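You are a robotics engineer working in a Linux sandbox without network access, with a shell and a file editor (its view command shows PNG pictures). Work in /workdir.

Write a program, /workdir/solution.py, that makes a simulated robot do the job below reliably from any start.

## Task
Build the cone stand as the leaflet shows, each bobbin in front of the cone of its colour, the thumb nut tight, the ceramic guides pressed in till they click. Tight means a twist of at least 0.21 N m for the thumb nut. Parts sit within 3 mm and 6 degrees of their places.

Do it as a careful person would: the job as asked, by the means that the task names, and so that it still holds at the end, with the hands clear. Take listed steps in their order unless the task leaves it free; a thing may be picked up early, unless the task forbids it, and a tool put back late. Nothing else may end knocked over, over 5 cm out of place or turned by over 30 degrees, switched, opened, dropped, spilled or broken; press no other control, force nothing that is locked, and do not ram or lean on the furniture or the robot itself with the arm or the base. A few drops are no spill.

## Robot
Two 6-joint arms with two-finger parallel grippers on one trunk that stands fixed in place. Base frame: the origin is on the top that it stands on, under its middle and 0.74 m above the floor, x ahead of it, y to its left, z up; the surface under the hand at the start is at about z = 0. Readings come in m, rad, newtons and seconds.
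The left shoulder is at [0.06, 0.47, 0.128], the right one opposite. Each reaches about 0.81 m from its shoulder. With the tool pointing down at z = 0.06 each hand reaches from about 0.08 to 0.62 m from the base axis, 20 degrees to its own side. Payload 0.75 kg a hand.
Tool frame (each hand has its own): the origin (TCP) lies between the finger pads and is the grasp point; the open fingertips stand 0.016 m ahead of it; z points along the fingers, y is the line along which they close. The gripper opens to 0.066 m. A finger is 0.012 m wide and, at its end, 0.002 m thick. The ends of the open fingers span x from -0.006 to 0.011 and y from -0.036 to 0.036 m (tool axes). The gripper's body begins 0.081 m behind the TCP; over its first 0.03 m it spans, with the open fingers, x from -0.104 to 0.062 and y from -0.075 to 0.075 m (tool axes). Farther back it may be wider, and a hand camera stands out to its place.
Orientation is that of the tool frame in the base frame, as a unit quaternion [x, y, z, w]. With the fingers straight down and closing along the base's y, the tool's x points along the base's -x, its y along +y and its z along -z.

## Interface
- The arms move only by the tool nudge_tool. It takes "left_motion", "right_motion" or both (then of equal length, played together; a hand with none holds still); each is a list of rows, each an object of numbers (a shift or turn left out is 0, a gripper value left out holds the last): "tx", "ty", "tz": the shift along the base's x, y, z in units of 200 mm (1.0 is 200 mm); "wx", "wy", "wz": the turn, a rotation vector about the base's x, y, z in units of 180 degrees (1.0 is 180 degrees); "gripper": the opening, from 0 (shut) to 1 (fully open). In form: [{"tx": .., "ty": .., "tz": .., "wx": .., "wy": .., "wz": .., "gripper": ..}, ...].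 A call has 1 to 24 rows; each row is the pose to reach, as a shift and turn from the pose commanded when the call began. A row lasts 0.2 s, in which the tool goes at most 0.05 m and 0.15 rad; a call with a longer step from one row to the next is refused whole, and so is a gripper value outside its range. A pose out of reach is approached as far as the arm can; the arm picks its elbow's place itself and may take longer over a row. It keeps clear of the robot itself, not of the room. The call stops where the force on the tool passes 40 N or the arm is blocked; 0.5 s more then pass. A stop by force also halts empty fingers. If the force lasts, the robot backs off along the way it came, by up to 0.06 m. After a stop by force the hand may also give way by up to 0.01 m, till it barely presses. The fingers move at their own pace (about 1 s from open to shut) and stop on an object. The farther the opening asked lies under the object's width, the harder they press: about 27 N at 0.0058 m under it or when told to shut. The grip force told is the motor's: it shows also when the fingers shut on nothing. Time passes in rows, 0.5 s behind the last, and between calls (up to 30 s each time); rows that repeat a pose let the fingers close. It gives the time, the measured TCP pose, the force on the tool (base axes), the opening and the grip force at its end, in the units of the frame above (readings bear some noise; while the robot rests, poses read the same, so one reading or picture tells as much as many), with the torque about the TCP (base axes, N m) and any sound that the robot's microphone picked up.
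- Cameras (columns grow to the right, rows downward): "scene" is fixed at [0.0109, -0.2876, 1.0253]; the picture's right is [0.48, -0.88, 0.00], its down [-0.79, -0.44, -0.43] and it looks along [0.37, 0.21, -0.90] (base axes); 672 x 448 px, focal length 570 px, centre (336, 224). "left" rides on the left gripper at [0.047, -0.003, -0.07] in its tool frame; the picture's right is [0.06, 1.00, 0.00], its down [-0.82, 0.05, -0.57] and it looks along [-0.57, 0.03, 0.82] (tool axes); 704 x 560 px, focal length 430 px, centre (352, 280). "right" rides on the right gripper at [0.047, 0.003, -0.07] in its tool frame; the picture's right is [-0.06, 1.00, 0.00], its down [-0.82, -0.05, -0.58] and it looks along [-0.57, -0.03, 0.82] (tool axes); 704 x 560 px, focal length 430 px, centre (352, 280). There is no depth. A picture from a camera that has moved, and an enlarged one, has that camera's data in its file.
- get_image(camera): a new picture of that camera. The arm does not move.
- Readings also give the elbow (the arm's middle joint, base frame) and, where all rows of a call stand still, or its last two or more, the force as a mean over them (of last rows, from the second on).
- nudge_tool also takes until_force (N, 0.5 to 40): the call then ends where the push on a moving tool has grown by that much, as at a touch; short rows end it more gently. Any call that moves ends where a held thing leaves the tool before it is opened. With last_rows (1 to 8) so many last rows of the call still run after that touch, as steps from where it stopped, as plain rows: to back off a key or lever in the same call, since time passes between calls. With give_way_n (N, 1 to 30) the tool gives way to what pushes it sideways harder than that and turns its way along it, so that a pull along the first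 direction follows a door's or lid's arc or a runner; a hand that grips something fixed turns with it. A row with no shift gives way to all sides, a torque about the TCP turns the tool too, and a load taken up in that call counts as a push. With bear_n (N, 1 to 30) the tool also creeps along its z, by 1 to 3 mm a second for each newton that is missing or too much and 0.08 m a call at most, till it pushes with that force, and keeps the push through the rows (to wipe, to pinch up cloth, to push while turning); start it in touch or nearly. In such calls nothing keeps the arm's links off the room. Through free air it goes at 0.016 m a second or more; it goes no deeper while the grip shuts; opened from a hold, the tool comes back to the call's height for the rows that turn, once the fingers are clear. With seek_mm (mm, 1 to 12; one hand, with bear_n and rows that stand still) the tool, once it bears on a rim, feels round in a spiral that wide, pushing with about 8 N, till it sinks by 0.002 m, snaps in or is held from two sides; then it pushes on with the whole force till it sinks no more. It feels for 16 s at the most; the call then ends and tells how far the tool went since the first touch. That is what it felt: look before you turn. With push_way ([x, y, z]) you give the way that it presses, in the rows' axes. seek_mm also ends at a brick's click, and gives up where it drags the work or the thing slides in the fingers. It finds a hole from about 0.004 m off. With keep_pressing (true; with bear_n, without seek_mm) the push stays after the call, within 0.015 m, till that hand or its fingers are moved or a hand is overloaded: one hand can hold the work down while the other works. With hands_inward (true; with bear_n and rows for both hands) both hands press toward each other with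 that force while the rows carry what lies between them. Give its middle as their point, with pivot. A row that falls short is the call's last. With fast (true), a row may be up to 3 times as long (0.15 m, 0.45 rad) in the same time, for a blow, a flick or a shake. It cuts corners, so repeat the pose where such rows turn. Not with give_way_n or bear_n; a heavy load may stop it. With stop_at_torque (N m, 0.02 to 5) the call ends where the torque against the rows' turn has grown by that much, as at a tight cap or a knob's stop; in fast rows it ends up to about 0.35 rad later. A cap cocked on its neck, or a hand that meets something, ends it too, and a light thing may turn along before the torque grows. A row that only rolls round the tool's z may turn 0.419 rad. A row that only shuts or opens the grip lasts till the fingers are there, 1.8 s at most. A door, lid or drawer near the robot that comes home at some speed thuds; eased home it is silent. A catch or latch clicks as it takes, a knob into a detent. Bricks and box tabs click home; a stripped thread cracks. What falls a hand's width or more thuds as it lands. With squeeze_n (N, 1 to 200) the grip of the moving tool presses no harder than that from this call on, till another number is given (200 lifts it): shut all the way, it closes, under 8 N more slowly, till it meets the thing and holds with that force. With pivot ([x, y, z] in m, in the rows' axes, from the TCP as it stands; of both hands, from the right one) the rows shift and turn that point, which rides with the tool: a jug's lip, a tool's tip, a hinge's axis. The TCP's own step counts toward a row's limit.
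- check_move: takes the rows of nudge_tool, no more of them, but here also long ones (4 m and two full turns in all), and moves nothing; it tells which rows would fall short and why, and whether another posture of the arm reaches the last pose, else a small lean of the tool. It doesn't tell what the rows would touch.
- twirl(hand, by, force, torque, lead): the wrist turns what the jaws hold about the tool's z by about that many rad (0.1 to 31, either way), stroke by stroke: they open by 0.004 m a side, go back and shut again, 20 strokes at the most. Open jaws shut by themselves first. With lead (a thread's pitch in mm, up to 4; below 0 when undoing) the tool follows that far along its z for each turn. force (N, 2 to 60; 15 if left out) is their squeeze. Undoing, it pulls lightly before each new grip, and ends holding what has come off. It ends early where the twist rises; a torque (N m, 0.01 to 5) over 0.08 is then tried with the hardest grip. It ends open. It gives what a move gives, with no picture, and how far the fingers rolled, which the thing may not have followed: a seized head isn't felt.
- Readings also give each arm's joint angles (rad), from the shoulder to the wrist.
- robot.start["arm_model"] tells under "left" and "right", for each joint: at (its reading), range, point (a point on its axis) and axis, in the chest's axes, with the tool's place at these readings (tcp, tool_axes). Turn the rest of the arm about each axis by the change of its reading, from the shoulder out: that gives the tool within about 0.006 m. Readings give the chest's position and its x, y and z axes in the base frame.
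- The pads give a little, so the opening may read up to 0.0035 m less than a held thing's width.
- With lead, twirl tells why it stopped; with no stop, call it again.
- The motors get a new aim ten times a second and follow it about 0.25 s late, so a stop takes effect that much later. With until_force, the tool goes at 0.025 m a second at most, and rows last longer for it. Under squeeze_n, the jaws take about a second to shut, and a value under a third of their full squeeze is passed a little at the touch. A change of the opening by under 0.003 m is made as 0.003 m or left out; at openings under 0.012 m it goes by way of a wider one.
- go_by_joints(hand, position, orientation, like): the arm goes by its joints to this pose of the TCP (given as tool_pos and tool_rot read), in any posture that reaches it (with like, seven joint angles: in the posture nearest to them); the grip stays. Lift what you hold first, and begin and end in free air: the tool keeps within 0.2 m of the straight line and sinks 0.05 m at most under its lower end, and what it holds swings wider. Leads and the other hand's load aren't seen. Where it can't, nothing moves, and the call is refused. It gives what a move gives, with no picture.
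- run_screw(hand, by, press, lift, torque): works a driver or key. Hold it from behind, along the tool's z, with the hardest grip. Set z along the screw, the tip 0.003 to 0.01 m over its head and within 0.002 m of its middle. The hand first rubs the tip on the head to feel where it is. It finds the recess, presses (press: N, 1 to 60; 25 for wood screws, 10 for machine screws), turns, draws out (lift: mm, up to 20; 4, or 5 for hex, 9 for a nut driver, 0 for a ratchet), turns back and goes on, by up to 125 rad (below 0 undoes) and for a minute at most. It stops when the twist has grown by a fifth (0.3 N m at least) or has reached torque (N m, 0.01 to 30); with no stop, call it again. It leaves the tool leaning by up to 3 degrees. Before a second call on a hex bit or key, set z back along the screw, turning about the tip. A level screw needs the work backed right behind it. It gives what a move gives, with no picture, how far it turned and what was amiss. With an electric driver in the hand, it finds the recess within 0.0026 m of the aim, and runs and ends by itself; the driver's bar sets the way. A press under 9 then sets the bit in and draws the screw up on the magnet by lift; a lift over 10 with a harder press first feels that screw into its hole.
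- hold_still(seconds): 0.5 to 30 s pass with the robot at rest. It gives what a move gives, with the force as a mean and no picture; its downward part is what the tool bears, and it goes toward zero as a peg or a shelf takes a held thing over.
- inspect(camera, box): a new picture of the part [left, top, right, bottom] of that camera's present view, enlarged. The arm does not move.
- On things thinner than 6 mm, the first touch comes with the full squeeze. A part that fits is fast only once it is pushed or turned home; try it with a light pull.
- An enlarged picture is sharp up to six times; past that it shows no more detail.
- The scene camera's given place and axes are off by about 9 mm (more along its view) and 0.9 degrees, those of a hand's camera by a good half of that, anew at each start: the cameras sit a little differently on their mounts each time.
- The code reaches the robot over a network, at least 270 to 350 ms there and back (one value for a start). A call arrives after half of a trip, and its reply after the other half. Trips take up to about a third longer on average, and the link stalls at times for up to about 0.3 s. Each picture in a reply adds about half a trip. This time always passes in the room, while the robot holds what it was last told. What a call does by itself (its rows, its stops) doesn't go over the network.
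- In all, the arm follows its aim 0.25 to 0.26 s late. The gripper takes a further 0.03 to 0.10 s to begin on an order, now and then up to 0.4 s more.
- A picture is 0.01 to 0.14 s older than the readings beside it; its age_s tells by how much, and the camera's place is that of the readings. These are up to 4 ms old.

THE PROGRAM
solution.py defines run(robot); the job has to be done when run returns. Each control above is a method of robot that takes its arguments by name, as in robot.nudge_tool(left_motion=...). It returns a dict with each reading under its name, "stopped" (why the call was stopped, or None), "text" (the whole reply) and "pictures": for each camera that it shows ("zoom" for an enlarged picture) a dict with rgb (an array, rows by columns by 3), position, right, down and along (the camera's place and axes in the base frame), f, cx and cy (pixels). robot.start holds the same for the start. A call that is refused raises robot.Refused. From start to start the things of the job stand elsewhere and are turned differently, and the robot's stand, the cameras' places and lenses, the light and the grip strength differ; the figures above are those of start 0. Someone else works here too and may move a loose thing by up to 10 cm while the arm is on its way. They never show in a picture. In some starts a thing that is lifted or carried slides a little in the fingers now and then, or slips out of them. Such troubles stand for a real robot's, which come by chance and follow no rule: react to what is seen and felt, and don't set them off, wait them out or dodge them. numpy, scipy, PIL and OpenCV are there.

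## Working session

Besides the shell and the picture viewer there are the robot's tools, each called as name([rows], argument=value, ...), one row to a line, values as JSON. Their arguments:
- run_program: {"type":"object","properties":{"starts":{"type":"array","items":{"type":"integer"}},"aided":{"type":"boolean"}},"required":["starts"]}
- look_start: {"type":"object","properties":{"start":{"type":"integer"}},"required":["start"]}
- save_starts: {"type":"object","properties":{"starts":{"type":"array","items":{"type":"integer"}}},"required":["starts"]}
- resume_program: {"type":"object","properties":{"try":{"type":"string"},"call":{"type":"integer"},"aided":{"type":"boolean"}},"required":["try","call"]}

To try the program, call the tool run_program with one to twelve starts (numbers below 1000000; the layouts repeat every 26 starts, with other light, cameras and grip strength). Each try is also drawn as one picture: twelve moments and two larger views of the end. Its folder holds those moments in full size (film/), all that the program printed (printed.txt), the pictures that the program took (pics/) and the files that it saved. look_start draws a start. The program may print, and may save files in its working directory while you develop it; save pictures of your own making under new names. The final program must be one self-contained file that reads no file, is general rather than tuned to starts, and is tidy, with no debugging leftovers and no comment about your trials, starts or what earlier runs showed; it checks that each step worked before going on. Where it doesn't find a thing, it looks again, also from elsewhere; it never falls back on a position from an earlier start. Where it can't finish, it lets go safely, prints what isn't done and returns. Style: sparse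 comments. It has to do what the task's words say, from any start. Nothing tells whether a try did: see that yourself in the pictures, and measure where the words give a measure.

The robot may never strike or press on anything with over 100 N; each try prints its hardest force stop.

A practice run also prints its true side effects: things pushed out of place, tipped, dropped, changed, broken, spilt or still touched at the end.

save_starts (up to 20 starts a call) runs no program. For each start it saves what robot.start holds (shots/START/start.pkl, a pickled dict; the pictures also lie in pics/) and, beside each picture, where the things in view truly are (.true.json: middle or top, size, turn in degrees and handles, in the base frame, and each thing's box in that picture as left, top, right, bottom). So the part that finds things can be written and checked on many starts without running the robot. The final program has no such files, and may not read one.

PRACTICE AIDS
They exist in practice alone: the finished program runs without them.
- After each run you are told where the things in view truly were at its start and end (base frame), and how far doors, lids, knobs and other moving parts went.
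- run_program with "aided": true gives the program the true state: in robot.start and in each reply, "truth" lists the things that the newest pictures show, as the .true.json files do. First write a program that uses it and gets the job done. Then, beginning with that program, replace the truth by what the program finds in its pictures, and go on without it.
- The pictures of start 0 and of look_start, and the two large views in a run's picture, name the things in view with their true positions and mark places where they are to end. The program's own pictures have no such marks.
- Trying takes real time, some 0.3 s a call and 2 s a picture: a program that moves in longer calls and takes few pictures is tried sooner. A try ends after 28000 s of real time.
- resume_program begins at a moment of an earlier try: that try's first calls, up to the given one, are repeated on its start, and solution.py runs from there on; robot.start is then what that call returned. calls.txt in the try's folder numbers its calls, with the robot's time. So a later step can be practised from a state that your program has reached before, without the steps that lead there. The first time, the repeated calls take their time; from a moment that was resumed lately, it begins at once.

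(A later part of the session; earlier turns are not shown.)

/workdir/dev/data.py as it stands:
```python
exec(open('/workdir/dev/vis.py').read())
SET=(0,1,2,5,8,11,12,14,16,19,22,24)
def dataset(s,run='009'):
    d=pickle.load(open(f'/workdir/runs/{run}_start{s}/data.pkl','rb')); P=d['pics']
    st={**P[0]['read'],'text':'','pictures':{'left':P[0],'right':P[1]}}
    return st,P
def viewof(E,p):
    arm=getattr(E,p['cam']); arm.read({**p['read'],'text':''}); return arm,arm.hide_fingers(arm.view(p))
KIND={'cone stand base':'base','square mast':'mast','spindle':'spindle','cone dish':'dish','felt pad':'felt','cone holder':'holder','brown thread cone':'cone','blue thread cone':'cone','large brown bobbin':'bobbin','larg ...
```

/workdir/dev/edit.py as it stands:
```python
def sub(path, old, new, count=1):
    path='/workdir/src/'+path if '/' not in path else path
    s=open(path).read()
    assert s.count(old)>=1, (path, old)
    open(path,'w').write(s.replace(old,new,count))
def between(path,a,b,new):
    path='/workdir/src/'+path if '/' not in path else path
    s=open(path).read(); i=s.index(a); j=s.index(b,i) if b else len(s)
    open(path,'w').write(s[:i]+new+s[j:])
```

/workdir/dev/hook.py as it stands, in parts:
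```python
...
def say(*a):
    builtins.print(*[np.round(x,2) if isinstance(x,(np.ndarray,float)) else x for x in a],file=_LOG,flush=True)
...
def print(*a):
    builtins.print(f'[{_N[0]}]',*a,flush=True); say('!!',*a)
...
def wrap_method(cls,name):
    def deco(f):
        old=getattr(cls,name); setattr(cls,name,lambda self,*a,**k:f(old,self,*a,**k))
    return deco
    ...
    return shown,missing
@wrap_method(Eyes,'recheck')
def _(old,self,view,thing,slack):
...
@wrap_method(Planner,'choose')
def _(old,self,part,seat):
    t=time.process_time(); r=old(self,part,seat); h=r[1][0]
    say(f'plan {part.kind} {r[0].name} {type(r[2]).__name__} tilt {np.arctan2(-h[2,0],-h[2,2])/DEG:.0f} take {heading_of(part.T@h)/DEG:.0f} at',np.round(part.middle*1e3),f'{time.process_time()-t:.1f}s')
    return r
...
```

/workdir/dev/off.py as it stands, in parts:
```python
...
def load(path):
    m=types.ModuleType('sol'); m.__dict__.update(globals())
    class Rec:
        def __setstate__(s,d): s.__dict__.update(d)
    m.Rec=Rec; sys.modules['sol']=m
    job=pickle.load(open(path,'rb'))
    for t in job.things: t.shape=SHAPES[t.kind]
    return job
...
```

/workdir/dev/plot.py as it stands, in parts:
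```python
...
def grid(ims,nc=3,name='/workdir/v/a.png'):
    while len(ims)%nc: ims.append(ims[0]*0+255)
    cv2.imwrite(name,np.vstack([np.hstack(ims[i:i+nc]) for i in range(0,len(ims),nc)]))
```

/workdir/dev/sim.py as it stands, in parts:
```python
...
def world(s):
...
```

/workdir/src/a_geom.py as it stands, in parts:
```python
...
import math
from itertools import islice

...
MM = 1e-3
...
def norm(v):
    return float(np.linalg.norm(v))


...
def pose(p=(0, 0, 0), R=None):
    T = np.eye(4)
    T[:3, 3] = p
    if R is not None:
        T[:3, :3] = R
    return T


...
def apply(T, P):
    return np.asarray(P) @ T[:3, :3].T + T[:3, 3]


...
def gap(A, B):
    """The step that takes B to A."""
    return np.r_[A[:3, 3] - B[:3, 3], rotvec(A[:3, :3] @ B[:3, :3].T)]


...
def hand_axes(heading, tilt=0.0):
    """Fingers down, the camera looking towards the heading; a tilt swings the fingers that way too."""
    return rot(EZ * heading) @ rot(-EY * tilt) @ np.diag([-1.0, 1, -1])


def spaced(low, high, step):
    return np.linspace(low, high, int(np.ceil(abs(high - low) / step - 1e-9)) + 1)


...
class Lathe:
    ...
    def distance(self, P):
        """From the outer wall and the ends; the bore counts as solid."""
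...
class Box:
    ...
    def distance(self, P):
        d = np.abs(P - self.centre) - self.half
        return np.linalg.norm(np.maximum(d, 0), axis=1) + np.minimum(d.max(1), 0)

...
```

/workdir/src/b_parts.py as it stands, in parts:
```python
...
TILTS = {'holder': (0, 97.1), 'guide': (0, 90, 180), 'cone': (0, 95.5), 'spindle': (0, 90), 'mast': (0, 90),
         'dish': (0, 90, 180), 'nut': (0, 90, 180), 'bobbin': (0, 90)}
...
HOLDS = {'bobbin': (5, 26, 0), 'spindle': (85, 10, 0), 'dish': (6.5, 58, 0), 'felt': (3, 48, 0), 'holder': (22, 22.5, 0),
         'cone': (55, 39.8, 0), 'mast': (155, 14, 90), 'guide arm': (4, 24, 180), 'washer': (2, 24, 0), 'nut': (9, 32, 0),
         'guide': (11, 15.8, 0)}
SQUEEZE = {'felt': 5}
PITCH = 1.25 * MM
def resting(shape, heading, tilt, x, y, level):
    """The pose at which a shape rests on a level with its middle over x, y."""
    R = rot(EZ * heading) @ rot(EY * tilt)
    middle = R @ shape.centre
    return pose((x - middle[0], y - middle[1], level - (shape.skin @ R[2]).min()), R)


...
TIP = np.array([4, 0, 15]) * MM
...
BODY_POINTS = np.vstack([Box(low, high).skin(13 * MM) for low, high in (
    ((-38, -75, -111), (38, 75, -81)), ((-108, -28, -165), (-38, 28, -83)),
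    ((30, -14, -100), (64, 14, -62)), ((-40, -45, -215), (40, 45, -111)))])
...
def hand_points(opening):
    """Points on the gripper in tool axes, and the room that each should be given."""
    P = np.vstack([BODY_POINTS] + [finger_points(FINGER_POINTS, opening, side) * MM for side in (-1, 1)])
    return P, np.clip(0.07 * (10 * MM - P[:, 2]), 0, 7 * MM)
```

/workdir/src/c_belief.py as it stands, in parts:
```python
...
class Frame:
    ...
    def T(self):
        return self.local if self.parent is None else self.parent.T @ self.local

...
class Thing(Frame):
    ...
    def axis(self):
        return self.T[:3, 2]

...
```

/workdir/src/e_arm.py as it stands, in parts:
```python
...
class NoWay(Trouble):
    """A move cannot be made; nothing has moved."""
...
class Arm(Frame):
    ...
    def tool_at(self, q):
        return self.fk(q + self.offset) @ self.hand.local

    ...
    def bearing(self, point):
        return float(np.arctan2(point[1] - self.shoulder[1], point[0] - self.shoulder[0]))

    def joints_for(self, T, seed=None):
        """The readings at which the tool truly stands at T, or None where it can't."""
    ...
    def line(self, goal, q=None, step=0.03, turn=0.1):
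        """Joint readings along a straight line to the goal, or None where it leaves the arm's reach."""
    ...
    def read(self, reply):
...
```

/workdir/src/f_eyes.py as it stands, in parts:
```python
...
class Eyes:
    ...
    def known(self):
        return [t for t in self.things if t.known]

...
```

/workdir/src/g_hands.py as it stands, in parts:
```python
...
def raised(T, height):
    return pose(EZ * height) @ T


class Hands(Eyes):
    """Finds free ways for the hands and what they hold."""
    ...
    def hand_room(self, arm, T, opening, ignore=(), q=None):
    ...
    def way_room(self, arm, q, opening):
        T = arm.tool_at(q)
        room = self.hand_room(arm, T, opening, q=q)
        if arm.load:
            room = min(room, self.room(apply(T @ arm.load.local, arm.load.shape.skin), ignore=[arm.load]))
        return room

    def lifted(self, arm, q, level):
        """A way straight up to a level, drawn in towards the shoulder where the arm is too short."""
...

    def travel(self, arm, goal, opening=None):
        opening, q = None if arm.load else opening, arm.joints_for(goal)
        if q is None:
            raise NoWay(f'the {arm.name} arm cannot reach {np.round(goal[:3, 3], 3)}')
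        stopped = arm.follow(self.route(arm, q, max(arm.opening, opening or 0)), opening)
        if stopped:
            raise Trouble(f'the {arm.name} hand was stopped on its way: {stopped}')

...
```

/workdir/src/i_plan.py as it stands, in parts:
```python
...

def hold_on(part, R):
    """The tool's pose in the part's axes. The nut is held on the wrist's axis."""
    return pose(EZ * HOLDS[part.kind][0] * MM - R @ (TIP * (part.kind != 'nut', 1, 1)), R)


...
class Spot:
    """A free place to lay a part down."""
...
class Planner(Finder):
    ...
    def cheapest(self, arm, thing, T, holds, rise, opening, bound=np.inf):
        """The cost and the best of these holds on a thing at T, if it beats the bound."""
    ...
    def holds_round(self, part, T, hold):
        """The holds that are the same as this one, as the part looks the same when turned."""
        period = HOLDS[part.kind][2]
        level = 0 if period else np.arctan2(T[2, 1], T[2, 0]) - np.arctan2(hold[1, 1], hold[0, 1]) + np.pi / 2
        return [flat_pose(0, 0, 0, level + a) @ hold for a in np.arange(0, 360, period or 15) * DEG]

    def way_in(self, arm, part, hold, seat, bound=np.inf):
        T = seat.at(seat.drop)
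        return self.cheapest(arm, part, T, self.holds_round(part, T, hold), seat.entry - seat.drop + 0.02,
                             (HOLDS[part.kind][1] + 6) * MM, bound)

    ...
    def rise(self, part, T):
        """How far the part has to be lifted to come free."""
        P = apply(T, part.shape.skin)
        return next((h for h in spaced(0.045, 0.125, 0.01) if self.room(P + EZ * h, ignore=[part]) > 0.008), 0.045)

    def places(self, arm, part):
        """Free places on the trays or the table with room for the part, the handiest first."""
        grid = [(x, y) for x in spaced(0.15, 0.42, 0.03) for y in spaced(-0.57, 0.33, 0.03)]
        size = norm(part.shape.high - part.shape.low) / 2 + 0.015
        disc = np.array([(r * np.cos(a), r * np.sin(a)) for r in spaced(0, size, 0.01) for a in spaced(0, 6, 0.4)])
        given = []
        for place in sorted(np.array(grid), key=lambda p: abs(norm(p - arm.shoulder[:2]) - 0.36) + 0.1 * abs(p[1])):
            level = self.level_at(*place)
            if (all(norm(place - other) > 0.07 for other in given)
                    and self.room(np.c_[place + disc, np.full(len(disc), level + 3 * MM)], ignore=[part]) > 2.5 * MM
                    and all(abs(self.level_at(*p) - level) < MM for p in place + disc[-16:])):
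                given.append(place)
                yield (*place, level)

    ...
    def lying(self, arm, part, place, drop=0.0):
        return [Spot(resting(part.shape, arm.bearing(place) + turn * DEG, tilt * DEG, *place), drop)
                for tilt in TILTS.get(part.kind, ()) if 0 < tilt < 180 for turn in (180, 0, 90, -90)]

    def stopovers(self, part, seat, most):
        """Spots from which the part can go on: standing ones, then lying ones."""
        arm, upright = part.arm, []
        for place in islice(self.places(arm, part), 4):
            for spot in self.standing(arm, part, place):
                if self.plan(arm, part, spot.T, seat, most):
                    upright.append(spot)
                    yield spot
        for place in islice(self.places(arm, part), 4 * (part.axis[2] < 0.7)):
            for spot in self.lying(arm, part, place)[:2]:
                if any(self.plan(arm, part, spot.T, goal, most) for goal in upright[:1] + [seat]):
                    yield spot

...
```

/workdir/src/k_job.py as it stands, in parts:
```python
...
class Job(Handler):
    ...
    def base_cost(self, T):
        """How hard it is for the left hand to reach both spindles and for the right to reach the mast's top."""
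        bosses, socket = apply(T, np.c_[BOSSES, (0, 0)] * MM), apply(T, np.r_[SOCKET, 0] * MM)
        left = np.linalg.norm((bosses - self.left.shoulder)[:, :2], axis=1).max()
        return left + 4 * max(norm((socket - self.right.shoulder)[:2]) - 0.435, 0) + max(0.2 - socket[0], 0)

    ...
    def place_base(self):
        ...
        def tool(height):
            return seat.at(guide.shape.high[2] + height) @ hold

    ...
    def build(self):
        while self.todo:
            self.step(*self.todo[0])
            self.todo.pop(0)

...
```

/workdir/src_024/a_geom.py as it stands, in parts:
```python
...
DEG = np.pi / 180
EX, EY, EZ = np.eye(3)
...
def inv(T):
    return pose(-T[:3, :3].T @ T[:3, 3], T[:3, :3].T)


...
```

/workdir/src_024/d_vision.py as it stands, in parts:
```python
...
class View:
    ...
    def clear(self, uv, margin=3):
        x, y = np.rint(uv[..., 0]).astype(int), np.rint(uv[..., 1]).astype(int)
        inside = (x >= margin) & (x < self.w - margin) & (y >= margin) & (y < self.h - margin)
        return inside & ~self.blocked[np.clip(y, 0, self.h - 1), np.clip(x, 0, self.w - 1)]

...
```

```bash
cd /workdir; python3 - <<'E'
exec(open('dev/edit.py').read())
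between('g_hands.py','    def room(','        columns =','''    def fixed_room(self, P):
        """How far each point is from the camera's pole and the leaflet."""
        up = P - 0.08 * EZ
        pole = np.sqrt(np.einsum('ij,ij->i', up, up) - np.maximum(up @ self.pole, 0) ** 2 + 1e-9) - 0.03
        foot = np.sqrt(P[:, 0] ** 2 + P[:, 1] ** 2 + np.maximum(up[:, 2], 0) ** 2) - 0.05
        leaflet = (self.back - P[:, 0]) * np.cos(27 * DEG) + P[:, 2] * np.sin(27 * DEG)
        return np.minimum(np.minimum(pole, foot), leaflet)

    def room(self, P, margin=0.0, ignore=()):
        """How far points keep from the fixed and the known things, beyond a margin; 30 mm at the most."""
        margin = margin + np.zeros(len(P))
        least = min(0.03, (np.minimum(self.fixed_room(P), P[:, 2]) - margin).min())
''')
between('k_job.py','        free = np.array([[self.room','        def room(T)','''        grid = np.mgrid[0:0.58:cell, -0.42:0.2:cell]
        P = np.c_[grid.reshape(2, -1).T, np.full(grid[0].size, 0.007)]
        free = [self.fixed_room(P)] + [t.shape.distance(apply(inv(t.T), P)) for t in self.known() if t is not self.base]
        free = np.min(free, 0).reshape(grid[0].shape)

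''')
E
cat > /tmp/c.py <<'E'
sys_argv=None
import sys; sys.argv=['x']
__name__='x'
exec(open('/workdir/dev/sim.py').read())
old=Hands.route
def route(self,arm,goal,opening,wanted=.016):
    try: return old(self,arm,goal,opening,wanted)
    except NoWay:
        P=builtins.print
        P('from',arm.tool[:3,3],arm.q,'to',arm.tool_at(goal)[:3,3],goal,arm.load and arm.load.kind,[self.way_room(arm,q,opening) for q in (arm.q,goal)])
        for level in np.arange(min(arm.tool[2,3],arm.tool_at(goal)[2,3]),.37,.025):
            up,down=self.lifted(arm,arm.q,level),self.lifted(arm,goal,level)
            P(round(level,3),up and len(up),down and len(down),up and down and np.array([self.way_room(arm,q,opening)*1e3 for q in np.linspace(up[-1],down[-1],12)]).round(),down and np.array([self.way_room(arm,q,opening)*1e3 for q in down]).round())
        raise
Hands.route=route
for s in (4,17):
    world(s); J.place_base(); J.build(); builtins.print(OUT[-5:])
E
export OMP_NUM_THREADS=1; python3 /tmp/c.py
```

```text
from [ 0.14 -0.08  0.27] [1.32 0.18 1.22 0.1  1.81 1.01] to [ 0.13 -0.09  0.27] [ 1.31 -0.03  1.5   0.14  1.45 -0.59] None [np.float64(0.012923468882465185), np.float64(0.0024427210929068638)]
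0.266 1 1 [ 13.  13.   1.  -8. -12.  -7.  -3.  -3.  -6. -11.  -8.   2.] [2.]
0.291 2 2 [  8.  12.   1. -10. -16. -12.  -8.  -7. -10. -15. -14.  -3.] [ 2. -3.]
0.316 3 3 [  3.   9.   1. -11. -19. -18. -13. -12. -13. -18. -20.  -9.] [ 2. -3. -9.]
0.341 4 4 [ -1.   3.   2. -10. -21. -23. -18. -16. -17. -20. -25. -15.] [  2.  -4. -10. -15.]
0.366 5 5 [-12. -20. -24. -20. -18. -17. -18. -20. -23. -26. -28. -21.] [  2.  -4. -10. -16. -21.]
from [ 0.14 -0.08  0.31] [1.32 0.22 1.02 0.11 1.97 1.02] to [ 0.11 -0.18  0.33] [ 1.4  -0.49  1.79 -0.02  1.32  0.05] None [np.float64(0.00473535586534713), np.float64(0.02384040981023449)]
0.306 1 1 [  5.   7.  -8. -24. -19. -10.  -6.  -4.   4.  19.  25.  24.] [24.]
0.331 2 2 [  0.   3.  -8. -25. -24. -16. -10.  -8.   1.  16.  23.  23.] [24. 23.]
0.356 3 2 [  3. -10. -24. -24. -17. -11.  -8.  -6.   3.  17.  20.  17.] [24. 17.]
from [ 0.14 -0.08  0.31] [1.32 0.22 1.02 0.11 1.97 1.02] to [ 0.16 -0.17  0.33] [ 0.99 -0.36  1.69  0.4   1.47 -0.86] None [np.float64(0.00473535586534713), 0.03]
0.306 1 1 [ 5. 13.  4.  5. 18. 30. 30. 30. 30. 30. 30. 30.] [30.]
0.331 2 2 [ 0. 13.  3.  2. 13. 26. 30. 30. 30. 30. 30. 30.] [30. 30.]
0.356 3 2 [ 3. -5. -8.  1. 15. 24. 28. 30. 30. 30. 30. 30.] [30. 30.]
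['was8', 'nut-0', 'gui-8', '[no free way for the right hand]', 'gui8']
from [ 0.14 -0.08  0.27] [ 1.36  0.17  1.23 -0.    1.75  0.04] to [ 0.15 -0.08  0.27] [1.36 0.16 1.24 0.   1.74 1.08] None [np.float64(0.012395236142891793), np.float64(0.018856710545439567)]
0.267 1 1 [12. 12. 11.  8.  6.  5.  6. 10. 15. 19. 19. 19.] [19.]
0.292 2 2 [10.  9.  7.  5.  2.  2.  4.  8. 14. 20. 25. 29.] [19. 29.]
0.317 3 3 [ 7.  6.  4.  1. -0.  0.  3.  7. 13. 20. 24. 26.] [19. 29. 26.]
0.342 4 4 [ 4.  3.  2. -2. -3. -2.  2.  7. 13. 19. 23. 23.] [19. 29. 26. 23.]
0.367 5 5 [ 3.  4.  5.  4.  2. -1. -3. -3. -0.  5. 11. 14.] [19. 26. 22. 18. 14.]
from [ 0.14 -0.08  0.31] [ 1.36  0.21  1.04 -0.    1.9   0.04] to [ 0.13 -0.14  0.35] [ 1.36 -0.18  1.38 -0.01  1.68  0.02] None [np.float64(0.008410640577084426), np.float64(0.027352306083677273)]
0.307 1 1 [ 8.  8.  8.  8.  7.  7.  7.  8. 11. 16. 22. 27.] [27.]
0.332 2 1 [ 6.  5.  6.  5.  5.  6.  5.  7. 10. 15. 21. 27.] [27.]
0.357 3 2 [ 3.  3.  3.  3.  3.  3.  3.  4.  7. 12. 19. 26.] [27. 26.]
from [ 0.14 -0.08  0.31] [ 1.36  0.21  1.04 -0.    1.9   0.04] to [ 0.12 -0.17  0.33] [ 1.37 -0.47  1.78 -0.02  1.32  0.03] None [np.float64(0.008410640577084426), 0.03]
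0.307 1 1 [ 8.  8.  8.  7.  8. 12. 20. 29. 30. 30. 30. 30.] [30.]
0.332 2 2 [ 6.  5.  5.  5.  5.  9. 16. 26. 30. 30. 30. 30.] [30. 30.]
0.357 3 2 [ 3.  2.  2.  2.  2.  4. 11. 20. 30. 30. 30. 30.] [30. 30.]
['was8', 'nut-0', 'gui-0', '[no free way for the right hand]', 'gui8']
```

```bash
cd /workdir; python3 - <<'E'
exec(open('dev/edit.py').read())
between('g_hands.py','    def route(','    def travel(','''    def leg(self, arm, q, level, aside):
        path = self.lifted(arm, q, level)
        if path and any(aside):
            more = arm.line(pose(aside) @ arm.tool_at(path[-1]), path[-1])
            return more and path + path[-1:] + more
        return path

    def route(self, arm, goal, opening, wanted=0.016):
        """Up, across and down again, as low as leaves room; with a step aside where that is needed."""
        ends = [self.way_room(arm, q, opening) for q in (arm.q, goal)]
        best, lowest = (-1.0, None), min(arm.tool[2, 3], arm.tool_at(goal)[2, 3])
        inwards = np.sign(arm.shoulder[1])
        for aside, level in product(((0, 0, 0), (0.05, 0, 0), (0, 0.06 * inwards, 0), (-0.05, 0, 0)), np.arange(lowest, 0.37, 0.025)):
            up, down = self.leg(arm, arm.q, level, aside), self.leg(arm, goal, level, aside)
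            if not up or not down:
                continue
            d = gap(arm.tool_at(down[-1]), arm.tool_at(up[-1]))
            n = int(max(1, np.ceil(norm(d[:3]) / 0.03), np.ceil(np.abs(down[-1] - up[-1]).max() / 0.11)))
            across = list(np.linspace(up[-1], down[-1], n + 1)[1:])
            needs = [(q, min([wanted] + [ends[0] + 0.004 * (i + 1)] * (len(up) == 1) + [ends[1] + 0.004 * (n - i - 1)] * (len(down) == 1)))
                     for i, q in enumerate(across)]
            needs += [(q, min(end - MM, wanted / 2)) for leg, end in zip((up, down), ends) for q in leg[1:]]
            spare = 1.0
            for q, need in needs:
                spare = min(spare, self.way_room(arm, q, opening) - need)
                if spare < best[0] + 0.1 * MM:
                    break
            else:
                best = spare, up[1:] + up[1:][-1:] + across + down[::-1][:-1] + down[:len(down) > 1]
                if spare > -0.1 * MM:
                    break
        if best[0] < -wanted / 2:
            raise NoWay(f'no free way for the {arm.name} hand')
        return best[1]

''')
sub('a_geom.py','import islice','import islice, product')
sub('k_job.py','''+ max(0.2 - socket[0], 0)''','''+ max(0.2 - socket[0], 2 * (0.152 - bosses[:, 0].min()), 0)''')
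sub('k_job.py','''to reach both spindles and for the right to reach the mast's top."""''','''to reach both spindles and for the right to work on top, beside the camera's pole."""''')
E
export OMP_NUM_THREADS=1; (timeout 560 python3 dev/sim.py n 0 $(seq 0 12) > /tmp/s1.txt 2>&1 &); timeout 560 python3 dev/sim.py n 0 $(seq 13 25) > /tmp/s2.txt 2>&1; sleep 15; cat /tmp/s1.txt /tmp/s2.txt
```

```text
0 14s slide160 c0.59 bob-15 bob8 spi15 spi23 dis15 dis30 fel15 fel23 hol15 hol23 con23 con30 mas-0 gui8 was8 nut-0 gui-0 gui8
1 15s slide160 c0.59 bob15 bob8 spi23 spi15 dis30 dis15 fel23 fel15 hol23 hol15 con30 con23 mas-0 gui8 was8 nut-0 gui8 gui-0
2 15s slide168 c0.57 bob-8 bob-0 spi23 spi15 dis23 dis23 fel23 fel15 hol23 hol60 con23 con23 mas-0 gui-0 was8 nut-0 gui-0 gui8
3 17s slide304 slide112 c0.57 bob15 bob8 spi23 spi23 dis23 dis30 fel23 fel23 hol23 hol23 con23 con23 mas-0 gui8 was8 nut-0 gui8 gui-0
4 16s slide224 c0.59 bob-15 bob8 spi23 spi23 dis23 dis30 fel15 fel23 hol23 hol30 con23 con30 mas-0 gui-0 was8 nut-0 gui-0 gui8
5 111s slide152 c0.59 bob-15 bob8 spi23 spi23 dis23 dis23 fel15 fel23 hol23 hol-128>lie(53s) hol-53(42s) con23 con30 mas-0 gui-0 was-0 nut-0 gui-0 gui8
13 14s slide152 c0.57 bob-8 bob8 spi23 spi15 dis23 dis23 fel23 fel23 hol23 hol23 con23 con23 mas-0 gui8 was8 nut-0 gui8 gui-0
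14 14s slide160 c0.57 bob-8 bob8 spi23 spi15 dis23 dis23 fel23 fel23 hol23 hol23 con23 con23 mas-0 gui-0 was8 nut-0 gui-0 gui8
15 15s slide224 c0.57 bob-15 bob8 spi23 spi23 dis23 dis23 fel23 fel23 hol23 hol23 con23 con23 mas-0 gui-0 was-0 nut-0 gui-0 gui8
16 15s slide112 c0.57 bob15 bob-0 spi15 spi23 dis15 dis23 fel15 fel23 hol23 hol23 con23 con30 mas-0 gui8 was8 nut-0 gui8 gui-0
17 14s slide128 c0.62 bob-8 bob8 spi-0 spi30 dis8 dis30 fel-0 fel30 hol-0 hol30 con8 con38 mas-0 gui-0 was8 nut-0 gui8 gui-0
18 15s slide152 c0.58 bob15 bob8 spi23 spi15 dis23 dis23 fel23 fel15 hol23 hol23 con30 con23 mas-0 gui8 was8 nut-0 gui8 gui-0
19 15s slide192 c0.62 bob-15 bob8 spi-0 spi30 dis8 dis30 fel-0 fel30 hol-0 hol60 con8 con30 mas-0 gui8 was8 nut-0 gui15 gui-0
20 16s slide280 c0.59 bob8 bob8 spi15 spi23 dis8 dis30 fel8 fel23 hol15 hol30 con15 con30 mas-0 gui8 was8 nut-0 gui-0 gui8
21 14s slide128 c0.62 bob-8 bob15 spi30 spi-0 dis30 dis-0 fel30 fel-0 hol30 hol-0 con38 con8 mas-0 gui8 was8 nut-0 gui-0 gui8
22 15s slide128 c0.57 bob-8 bob8 spi15 spi23 dis23 dis23 fel23 fel23 hol60 hol23 con23 con23 mas-0 gui8 was8 nut-0 gui8 gui-0
23 18s slide120 slide288 c0.57 bob-8 bob8 spi15 spi23 dis23 dis23 fel23 fel23 hol23 hol23 con23 con23 mas-0 gui-0 was8 nut-0 gui-0 gui8
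24 18s slide168 c0.60 bob-15 bob8 spi30 spi23 dis30 dis23 fel30 fel23 hol60 hol23 con30 con23 mas-0 gui-0 was8 nut-0 gui8 gui-0
25 15s slide192 c0.59 bob15 bob8 spi23 spi23 dis30 dis15 fel23 fel8 hol30 hol15 con30 con15 mas-0 gui-0 was-0 nut-0 gui8 gui-0
```

```bash
cd /workdir; pkill -f dev/sim.py; python3 - <<'E'
exec(open('dev/edit.py').read())
between('i_plan.py','        q = arm.joints_for(tool)\n','        marginal =','''        body = self.room(apply(tool, BODY_POINTS), ignore=[thing])
        tips = self.room(apply(tool, hand_points(opening)[0][len(BODY_POINTS):]), ignore=[thing])
        q = arm.joints_for(tool) if body > 4 * MM and tips > -0.5 * MM else None
        if q is None or arm.joints_for(raised(tool, rise), q) is None:
            return np.inf
        if any(self.hand_room(arm, raised(tool, h), opening, [thing], q) < -0.5 * MM for h in spaced(0, rise, 0.025)):
            return np.inf
''')
between('i_plan.py','        for spare in (12, 7):','    def rise(','''        rise = self.rise(part, T)
        for spare in (12, 7):
            bound, best = most, None
            for tilt in sorted(tilts, key=least):
                if least(tilt) >= bound or max(abs(abs(tilt) - lean) for lean in leans) > 63 * DEG:
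                    continue
                holds = self.holds_round(part, T, hold_on(part, hand_axes(0.0, tilt)))
                cost, hold = self.cheapest(arm, part, T, holds, rise, (HOLDS[part.kind][1] + spare) * MM, bound)
                if hold is not None:
                    cost += shyness * abs(tilt)
                    cost += self.way_in(arm, part, hold, seat, bound - cost)[0]
                    if cost < bound:
                        bound, best = cost, (hold, spare * MM)
            if best:
                return best
        return None

''')
E
export OMP_NUM_THREADS=1; (timeout 260 python3 dev/sim.py n 0 5 7 8 9 10 > /tmp/s1.txt 2>&1 &); timeout 260 python3 dev/sim.py n 0 6 11 12 > /tmp/s2.txt 2>&1; sleep 15; cat /tmp/s1.txt /tmp/s2.txt
```

```text
5 39s slide152 c0.59 bob-15 bob8 spi23 spi23 dis23 dis23 fel15 fel23 hol23 hol128*>lie(12s) hol-53(10s) con23 con30 mas-0 gui-0 was-0 nut-0 gui-0 gui8
7 14s slide256 c0.64 bob-15 bob-0 spi23 spi23 dis30 dis8 fel23 fel-0 hol30 hol-0 con30 con-0 mas-0 gui-0 was8 nut-0 gui-0 gui8
6 18s slide128 c0.57 bob-8 bob-0 spi23 spi15 dis23 dis23 fel23 fel23 hol60 hol23 con23 con23 mas-0 gui8 was8 nut-0 gui-0 gui8
11 16s slide144 c0.59 bob-15 bob8 spi15 spi23 dis15 dis23 fel15 fel23 hol60 hol23 con23 con30 mas-0 gui8 was8 nut-0 gui-0 gui8
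12 16s slide192 c0.60 bob-8 bob8 spi30 spi23 dis30 dis15 fel23 fel15 hol30 hol15 con30 con23 mas-0 gui-0 was-0 nut-0 gui8 gui-0
```

```bash
cd /workdir; pkill -f dev/sim.py; cat /tmp/s1.txt | tail -3; export OMP_NUM_THREADS=1; cat > /tmp/c.py <<'E'
import sys,signal; sys.argv=['x']
__name__='x'
exec(open('/workdir/dev/sim.py').read())
import traceback
def h(*a):
    traceback.print_stack(a[1],limit=7); builtins.print(OUT); sys.exit()
signal.signal(signal.SIGALRM,h); signal.alarm(40)
for s in (8,9,10):
    OUT.clear(); world(s); J.place_base(); J.build(); builtins.print(OUT)
E
python3 /tmp/c.py 2>&1 | cut -c1-260
```

```text
5 39s slide152 c0.59 bob-15 bob8 spi23 spi23 dis23 dis23 fel15 fel23 hol23 hol128*>lie(12s) hol-53(10s) con23 con30 mas-0 gui-0 was-0 nut-0 gui-0 gui8
7 14s slide256 c0.64 bob-15 bob-0 spi23 spi23 dis30 dis8 fel23 fel-0 hol30 hol-0 con30 con-0 mas-0 gui-0 was8 nut-0 gui-0 gui8
8 15s slide152 c0.62 bob8 bob8 spi-0 spi30 dis8 dis30 fel-0 fel30 hol-53 hol30 con8 con38 mas-0 gui8 was8 nut-0 gui15 gui-0
  File "/workdir/src/g_hands.py", line 105, in travel
    stopped = arm.follow(self.route(arm, q, max(arm.opening, opening or 0)), opening)
  File "/workdir/src/g_hands.py", line 90, in route
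    spare = min(spare, self.way_room(arm, q, opening) - need)
  File "/workdir/src/g_hands.py", line 49, in way_room
    room = self.hand_room(arm, T, opening, q=q)
  File "/workdir/src/g_hands.py", line 42, in hand_room
    joints = arm.chain(q)[1]
  File "/workdir/src/e_arm.py", line 103, in chain
    T = T @ pose(p - R @ p, R)
  File "/workdir/src/a_geom.py", line 43, in pose
    T = np.eye(4)
    @finalize_array_function_like
['slide152', 'bob8', 'bob8', 'spi-0', 'spi30', 'dis8', 'dis30', 'fel-0', 'fel30', 'hol60', 'hol30', 'con8', 'con38', 'mas-0', 'gui8', 'was8', 'nut-0', 'gui15', 'gui-0']
['slide232', 'bob-8', 'bob-8', 'spi8', 'spi23', 'dis8', 'dis23', 'fel8', 'fel23', 'hol8', 'hol23', 'con15', 'con30', 'mas-0', 'gui8', 'was8', 'nut-0', 'gui15', 'gui-0']
['slide240', 'bob-15', 'bob8', 'spi8', 'spi30', 'dis8', 'dis30', 'fel-0', 'fel23', 'hol-0', 'hol30']
```

```bash
cd /workdir; export OMP_NUM_THREADS=1; timeout 570 python3 dev/sim.py g 1 $(seq 0 12) > /tmp/s1.txt 2>&1 & timeout 570 python3 dev/sim.py r 2 $(seq 13 25) > /tmp/s2.txt 2>&1; wait; cat /tmp/s1.txt | sed -E 's/ (bob|spi|dis|fel|con|mas|was|nut)-?[0-9]+( |$)/ /g; s/ (bob|spi|dis|fel|con|mas|was|nut)-?[0-9]+( |$)/ /g'; cat /tmp/s2.txt | sed -E 's/ [a-z]{3}-?[0-3]?[0-9]( |$)/ /g;s/ [a-z]{3}-?[0-3]?[0-9]( |$)/ /g'
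```

```text
0 24s <holder 0.20 0.17 97> <holder 0.35 0.30 97> <guide 0.31 -0.30 90> <guide 0.43 -0.32 0> slide160 c0.59 spi23 fel23 hol60 hol-60(7s) gui8 gui53>up gui8 gui8
1 29s <holder 0.40 0.19 97> <holder 0.27 0.35 97> <guide 0.39 -0.32 0> <guide 0.46 -0.30 90> slide160 c0.59 spi15 fel15 hol60 hol98>lie(8s) hol60 gui8 gui8 gui98>lie gui53>up gui8
2 34s <holder 0.18 0.28 97> <holder 0.21 0.45 97> <guide 0.42 -0.27 180> <guide 0.48 -0.24 90> slide168 c0.57 spi15 fel15 hol60 hol-98>lie hol-53t gui-0 gui-128>lie(7s) gui-98>lie gui53>up gui-0 gui90>lie gui53>up gui8
3 257s <holder 0.23 0.23 97> <holder 0.18 0.17 97> <guide 0.36 -0.38 180> <guide 0.45 -0.36 90> slide304 slide112 c0.57 spi23 fel23 hol-53 hol60 gui8 [no hand can get at the guide] STOP the guide could not be fitted
13 16s <felt 0.18 0.12 0> <bobbin 0.45 -0.36 0> <washer 0.41 -0.32 0> <holder 0.33 0.27 0> slide152 c0.57 spi15 fel15 con23 nut-0 
14 17s <holder 0.19 0.30 97> <dish 0.33 0.24 0> <washer 0.37 -0.23 0> <bobbin 0.46 -0.23 0> slide160 c0.57 spi15 fel23 hol60 mas-0 gui-0 
15 15s <mast 0.36 -0.33 90> <bobbin 0.27 -0.33 90> <holder 0.19 0.35 0> <dish 0.24 0.26 0> slide224 c0.57 bob53 dis30 hol23 mas60 gui-0 
16 16s <felt 0.15 0.18 0> <holder 0.24 0.44 0> <cone 0.45 0.17 96> <spindle 0.32 0.04 90> slide120 c0.58 spi60 fel15 con-60 was8 
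17 15s <mast 0.32 -0.51 90> <felt 0.29 0.06 0> <spindle 0.43 0.17 90> <washer 0.32 -0.22 0> slide128 c0.62 spi-60 fel30 con38 mas83>lie mas60 gui8 
18 15s <felt 0.17 0.11 0> <dish 0.40 0.33 90> <dish 0.35 0.19 90> <bobbin 0.47 -0.25 0> slide152 c0.58 spi15 dis53 dis-45 hol23 gui8 gui-0
19 30s <felt 0.17 0.14 0> <dish 0.28 0.13 90> <guide 0.46 -0.19 0> <cone 0.36 0.21 96> slide192 c0.62 spi30 dis53 fel-15*(13s) hol60 con-60 was8 
20 169s <guide 0.50 -0.22 180> <dish 0.38 0.21 90> <cone 0.43 0.20 0> <cone 0.40 0.44 96> slide280 c0.59 spi23 dis53 hol15 con-98>lie con-60 nut-0 [no hand can get at the guide] STOP the guide could not be fitted
21 66s <dish 0.31 0.17 180> <guide 0.38 -0.31 90> <cone 0.38 0.39 0> <bobbin 0.27 -0.49 90> slide128 c0.62 bob90>lie(6s) bob53 [the bobbin cannot be set down as it is held] bob83>lie(8s) bob53 dis150>lie(29s) dis53 hol30 mas-0 gui83>lie(5s) gui53>up 
22 21s <mast 0.34 -0.46 90> <washer 0.34 -0.35 0> <nut 0.43 -0.11 0> <felt 0.17 0.24 0> slide128 c0.57 spi23 fel15 hol-98>lie hol-53t mas90>lie mas60 gui8 
23 20s <mast 0.37 -0.49 90> <spindle 0.31 0.06 90> <cone 0.47 0.21 96> <bobbin 0.42 -0.35 0> slide216 c0.59 spi90>lie spi60 fel8 con-98>lie con-60 mas90>lie mas60 gui-0 
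24 38s <nut 0.49 -0.34 0> <holder 0.33 0.31 0> <dish 0.29 0.30 180> <guide arm 0.30 -0.51 0> slide168 c0.60 spi23 dis150>lie(9s) dis60 hol60(11s) mas-0 gui8 
25 23s <guide 0.30 -0.34 0> <mast 0.39 -0.46 90> <washer 0.46 -0.38 0> <holder 0.34 0.34 0> slide192 c0.59 spi23 fel8 con15 [no hand can get at the mast] STOP the mast could not be fitted
```

```bash
cd /workdir; python3 - <<'E'
exec(open('dev/edit.py').read())
sub('i_plan.py','''def hold_on(part, R):
    """The tool's pose in the part's axes. The nut is held on the wrist's axis."""
    return pose(EZ * HOLDS[part.kind][0] * MM - R @ (TIP * (part.kind != 'nut', 1, 1)), R)
''','''def hold_on(part, R, upturned):
    """The tool's pose in the part's axes. The nut is held on the wrist's axis."""
    height = UPTURNED[part.kind] if upturned and part.kind in UPTURNED else HOLDS[part.kind][0]
    return pose(EZ * height * MM - R @ (TIP * (part.kind != 'nut', 1, 1)), R)
''')
sub('i_plan.py','hold_on(part, hand_axes(0.0, tilt))','hold_on(part, hand_axes(0.0, tilt), T[2, 2] < -0.7)')
sub('b_parts.py',"SQUEEZE = ","UPTURNED = {'guide': 9, 'nut': 13, 'dish': 4.5}\nSQUEEZE = ")
sub('i_plan.py',"size = norm(part.shape.high - part.shape.low) / 2 + 0.015","size = min(norm(part.shape.high - part.shape.low) / 2 + 0.015, 0.06)")
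between('i_plan.py','''        return [Spot(resting(part.shape, arm.bearing(place) + turn''','    def stopovers','''        poses = [resting(part.shape, arm.bearing(place) + turn * DEG, tilt * DEG, *place)
                 for tilt in TILTS.get(part.kind, ()) if 0 < tilt < 180 for turn in (180, 0, 90, -90)]
        return [Spot(T, drop) for T in poses if self.room(apply(raised(T, 0.008), part.shape.skin), ignore=[part]) > 0.007]

''')
sub('/workdir/dev/hook.py',"def _(old,self,part,seat):\n    t=time.process_time(); r=old(self,part,seat)","def _(old,self,part,seat,f):\n    t=time.process_time(); r=old(self,part,seat,f)")
sub('/workdir/dev/hook.py',"@wrap_method(Eyes,'recheck')","""@wrap_method(Eyes,'doubt_all')
def _(old,self,view,anchors):
    say(f'  [{self.pic}] wide try',[(a.kind,round(a.support,2)) for a in anchors]); old(self,view,anchors)
@wrap_method(Eyes,'recheck')""")
E
export OMP_NUM_THREADS=1; timeout 250 python3 dev/sim.py g 1 3 | cut -c1-600 & timeout 250 python3 dev/sim.py r 2 20 25; wait; python3 dev/build.py dev/hook.py
```

```text
20 33s <felt 0.18 0.14 0> <bobbin 0.37 -0.42 90> <washer 0.44 -0.23 0> <holder 0.33 0.29 0> slide280 c0.59 bob-90>lie(6s) bob-38 bob8 spi15 spi23 dis8 dis30 fel8 fel-15(10s) hol15 hol30 con15 con30 mas-0 gui8 was-0 nut-0 gui-0 gui8
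3 54s <holder 0.20 0.36 97> <holder 0.20 0.23 97> <guide 0.42 -0.41 90> <guide 0.41 -0.30 180> slide304 slide112 c0.57 bob15 bob8 spi23 spi23 dis23 dis23 fel23 fel23 hol60 hol60 con23 con23 mas-0 gui8 was8 nut-0 gui-38(11s) [the guide cannot be set down as it is held] gui8 gui-128>lie(12s) gui53>upt(8s) gui-0
25 33s <cone 0.42 0.16 96> <dish 0.38 0.07 90> <cone 0.49 0.34 0> <nut 0.50 -0.44 180> slide192 c0.59 bob15 bob8 spi23 spi23 dis60 dis15 fel23 fel8 hol30 hol15 con-113>lie con-53 con15 mas-0 gui-0 was-0 nut143>lie(7s) nut-90>lie nut-38>up nut-0 gui8 gui-0
```

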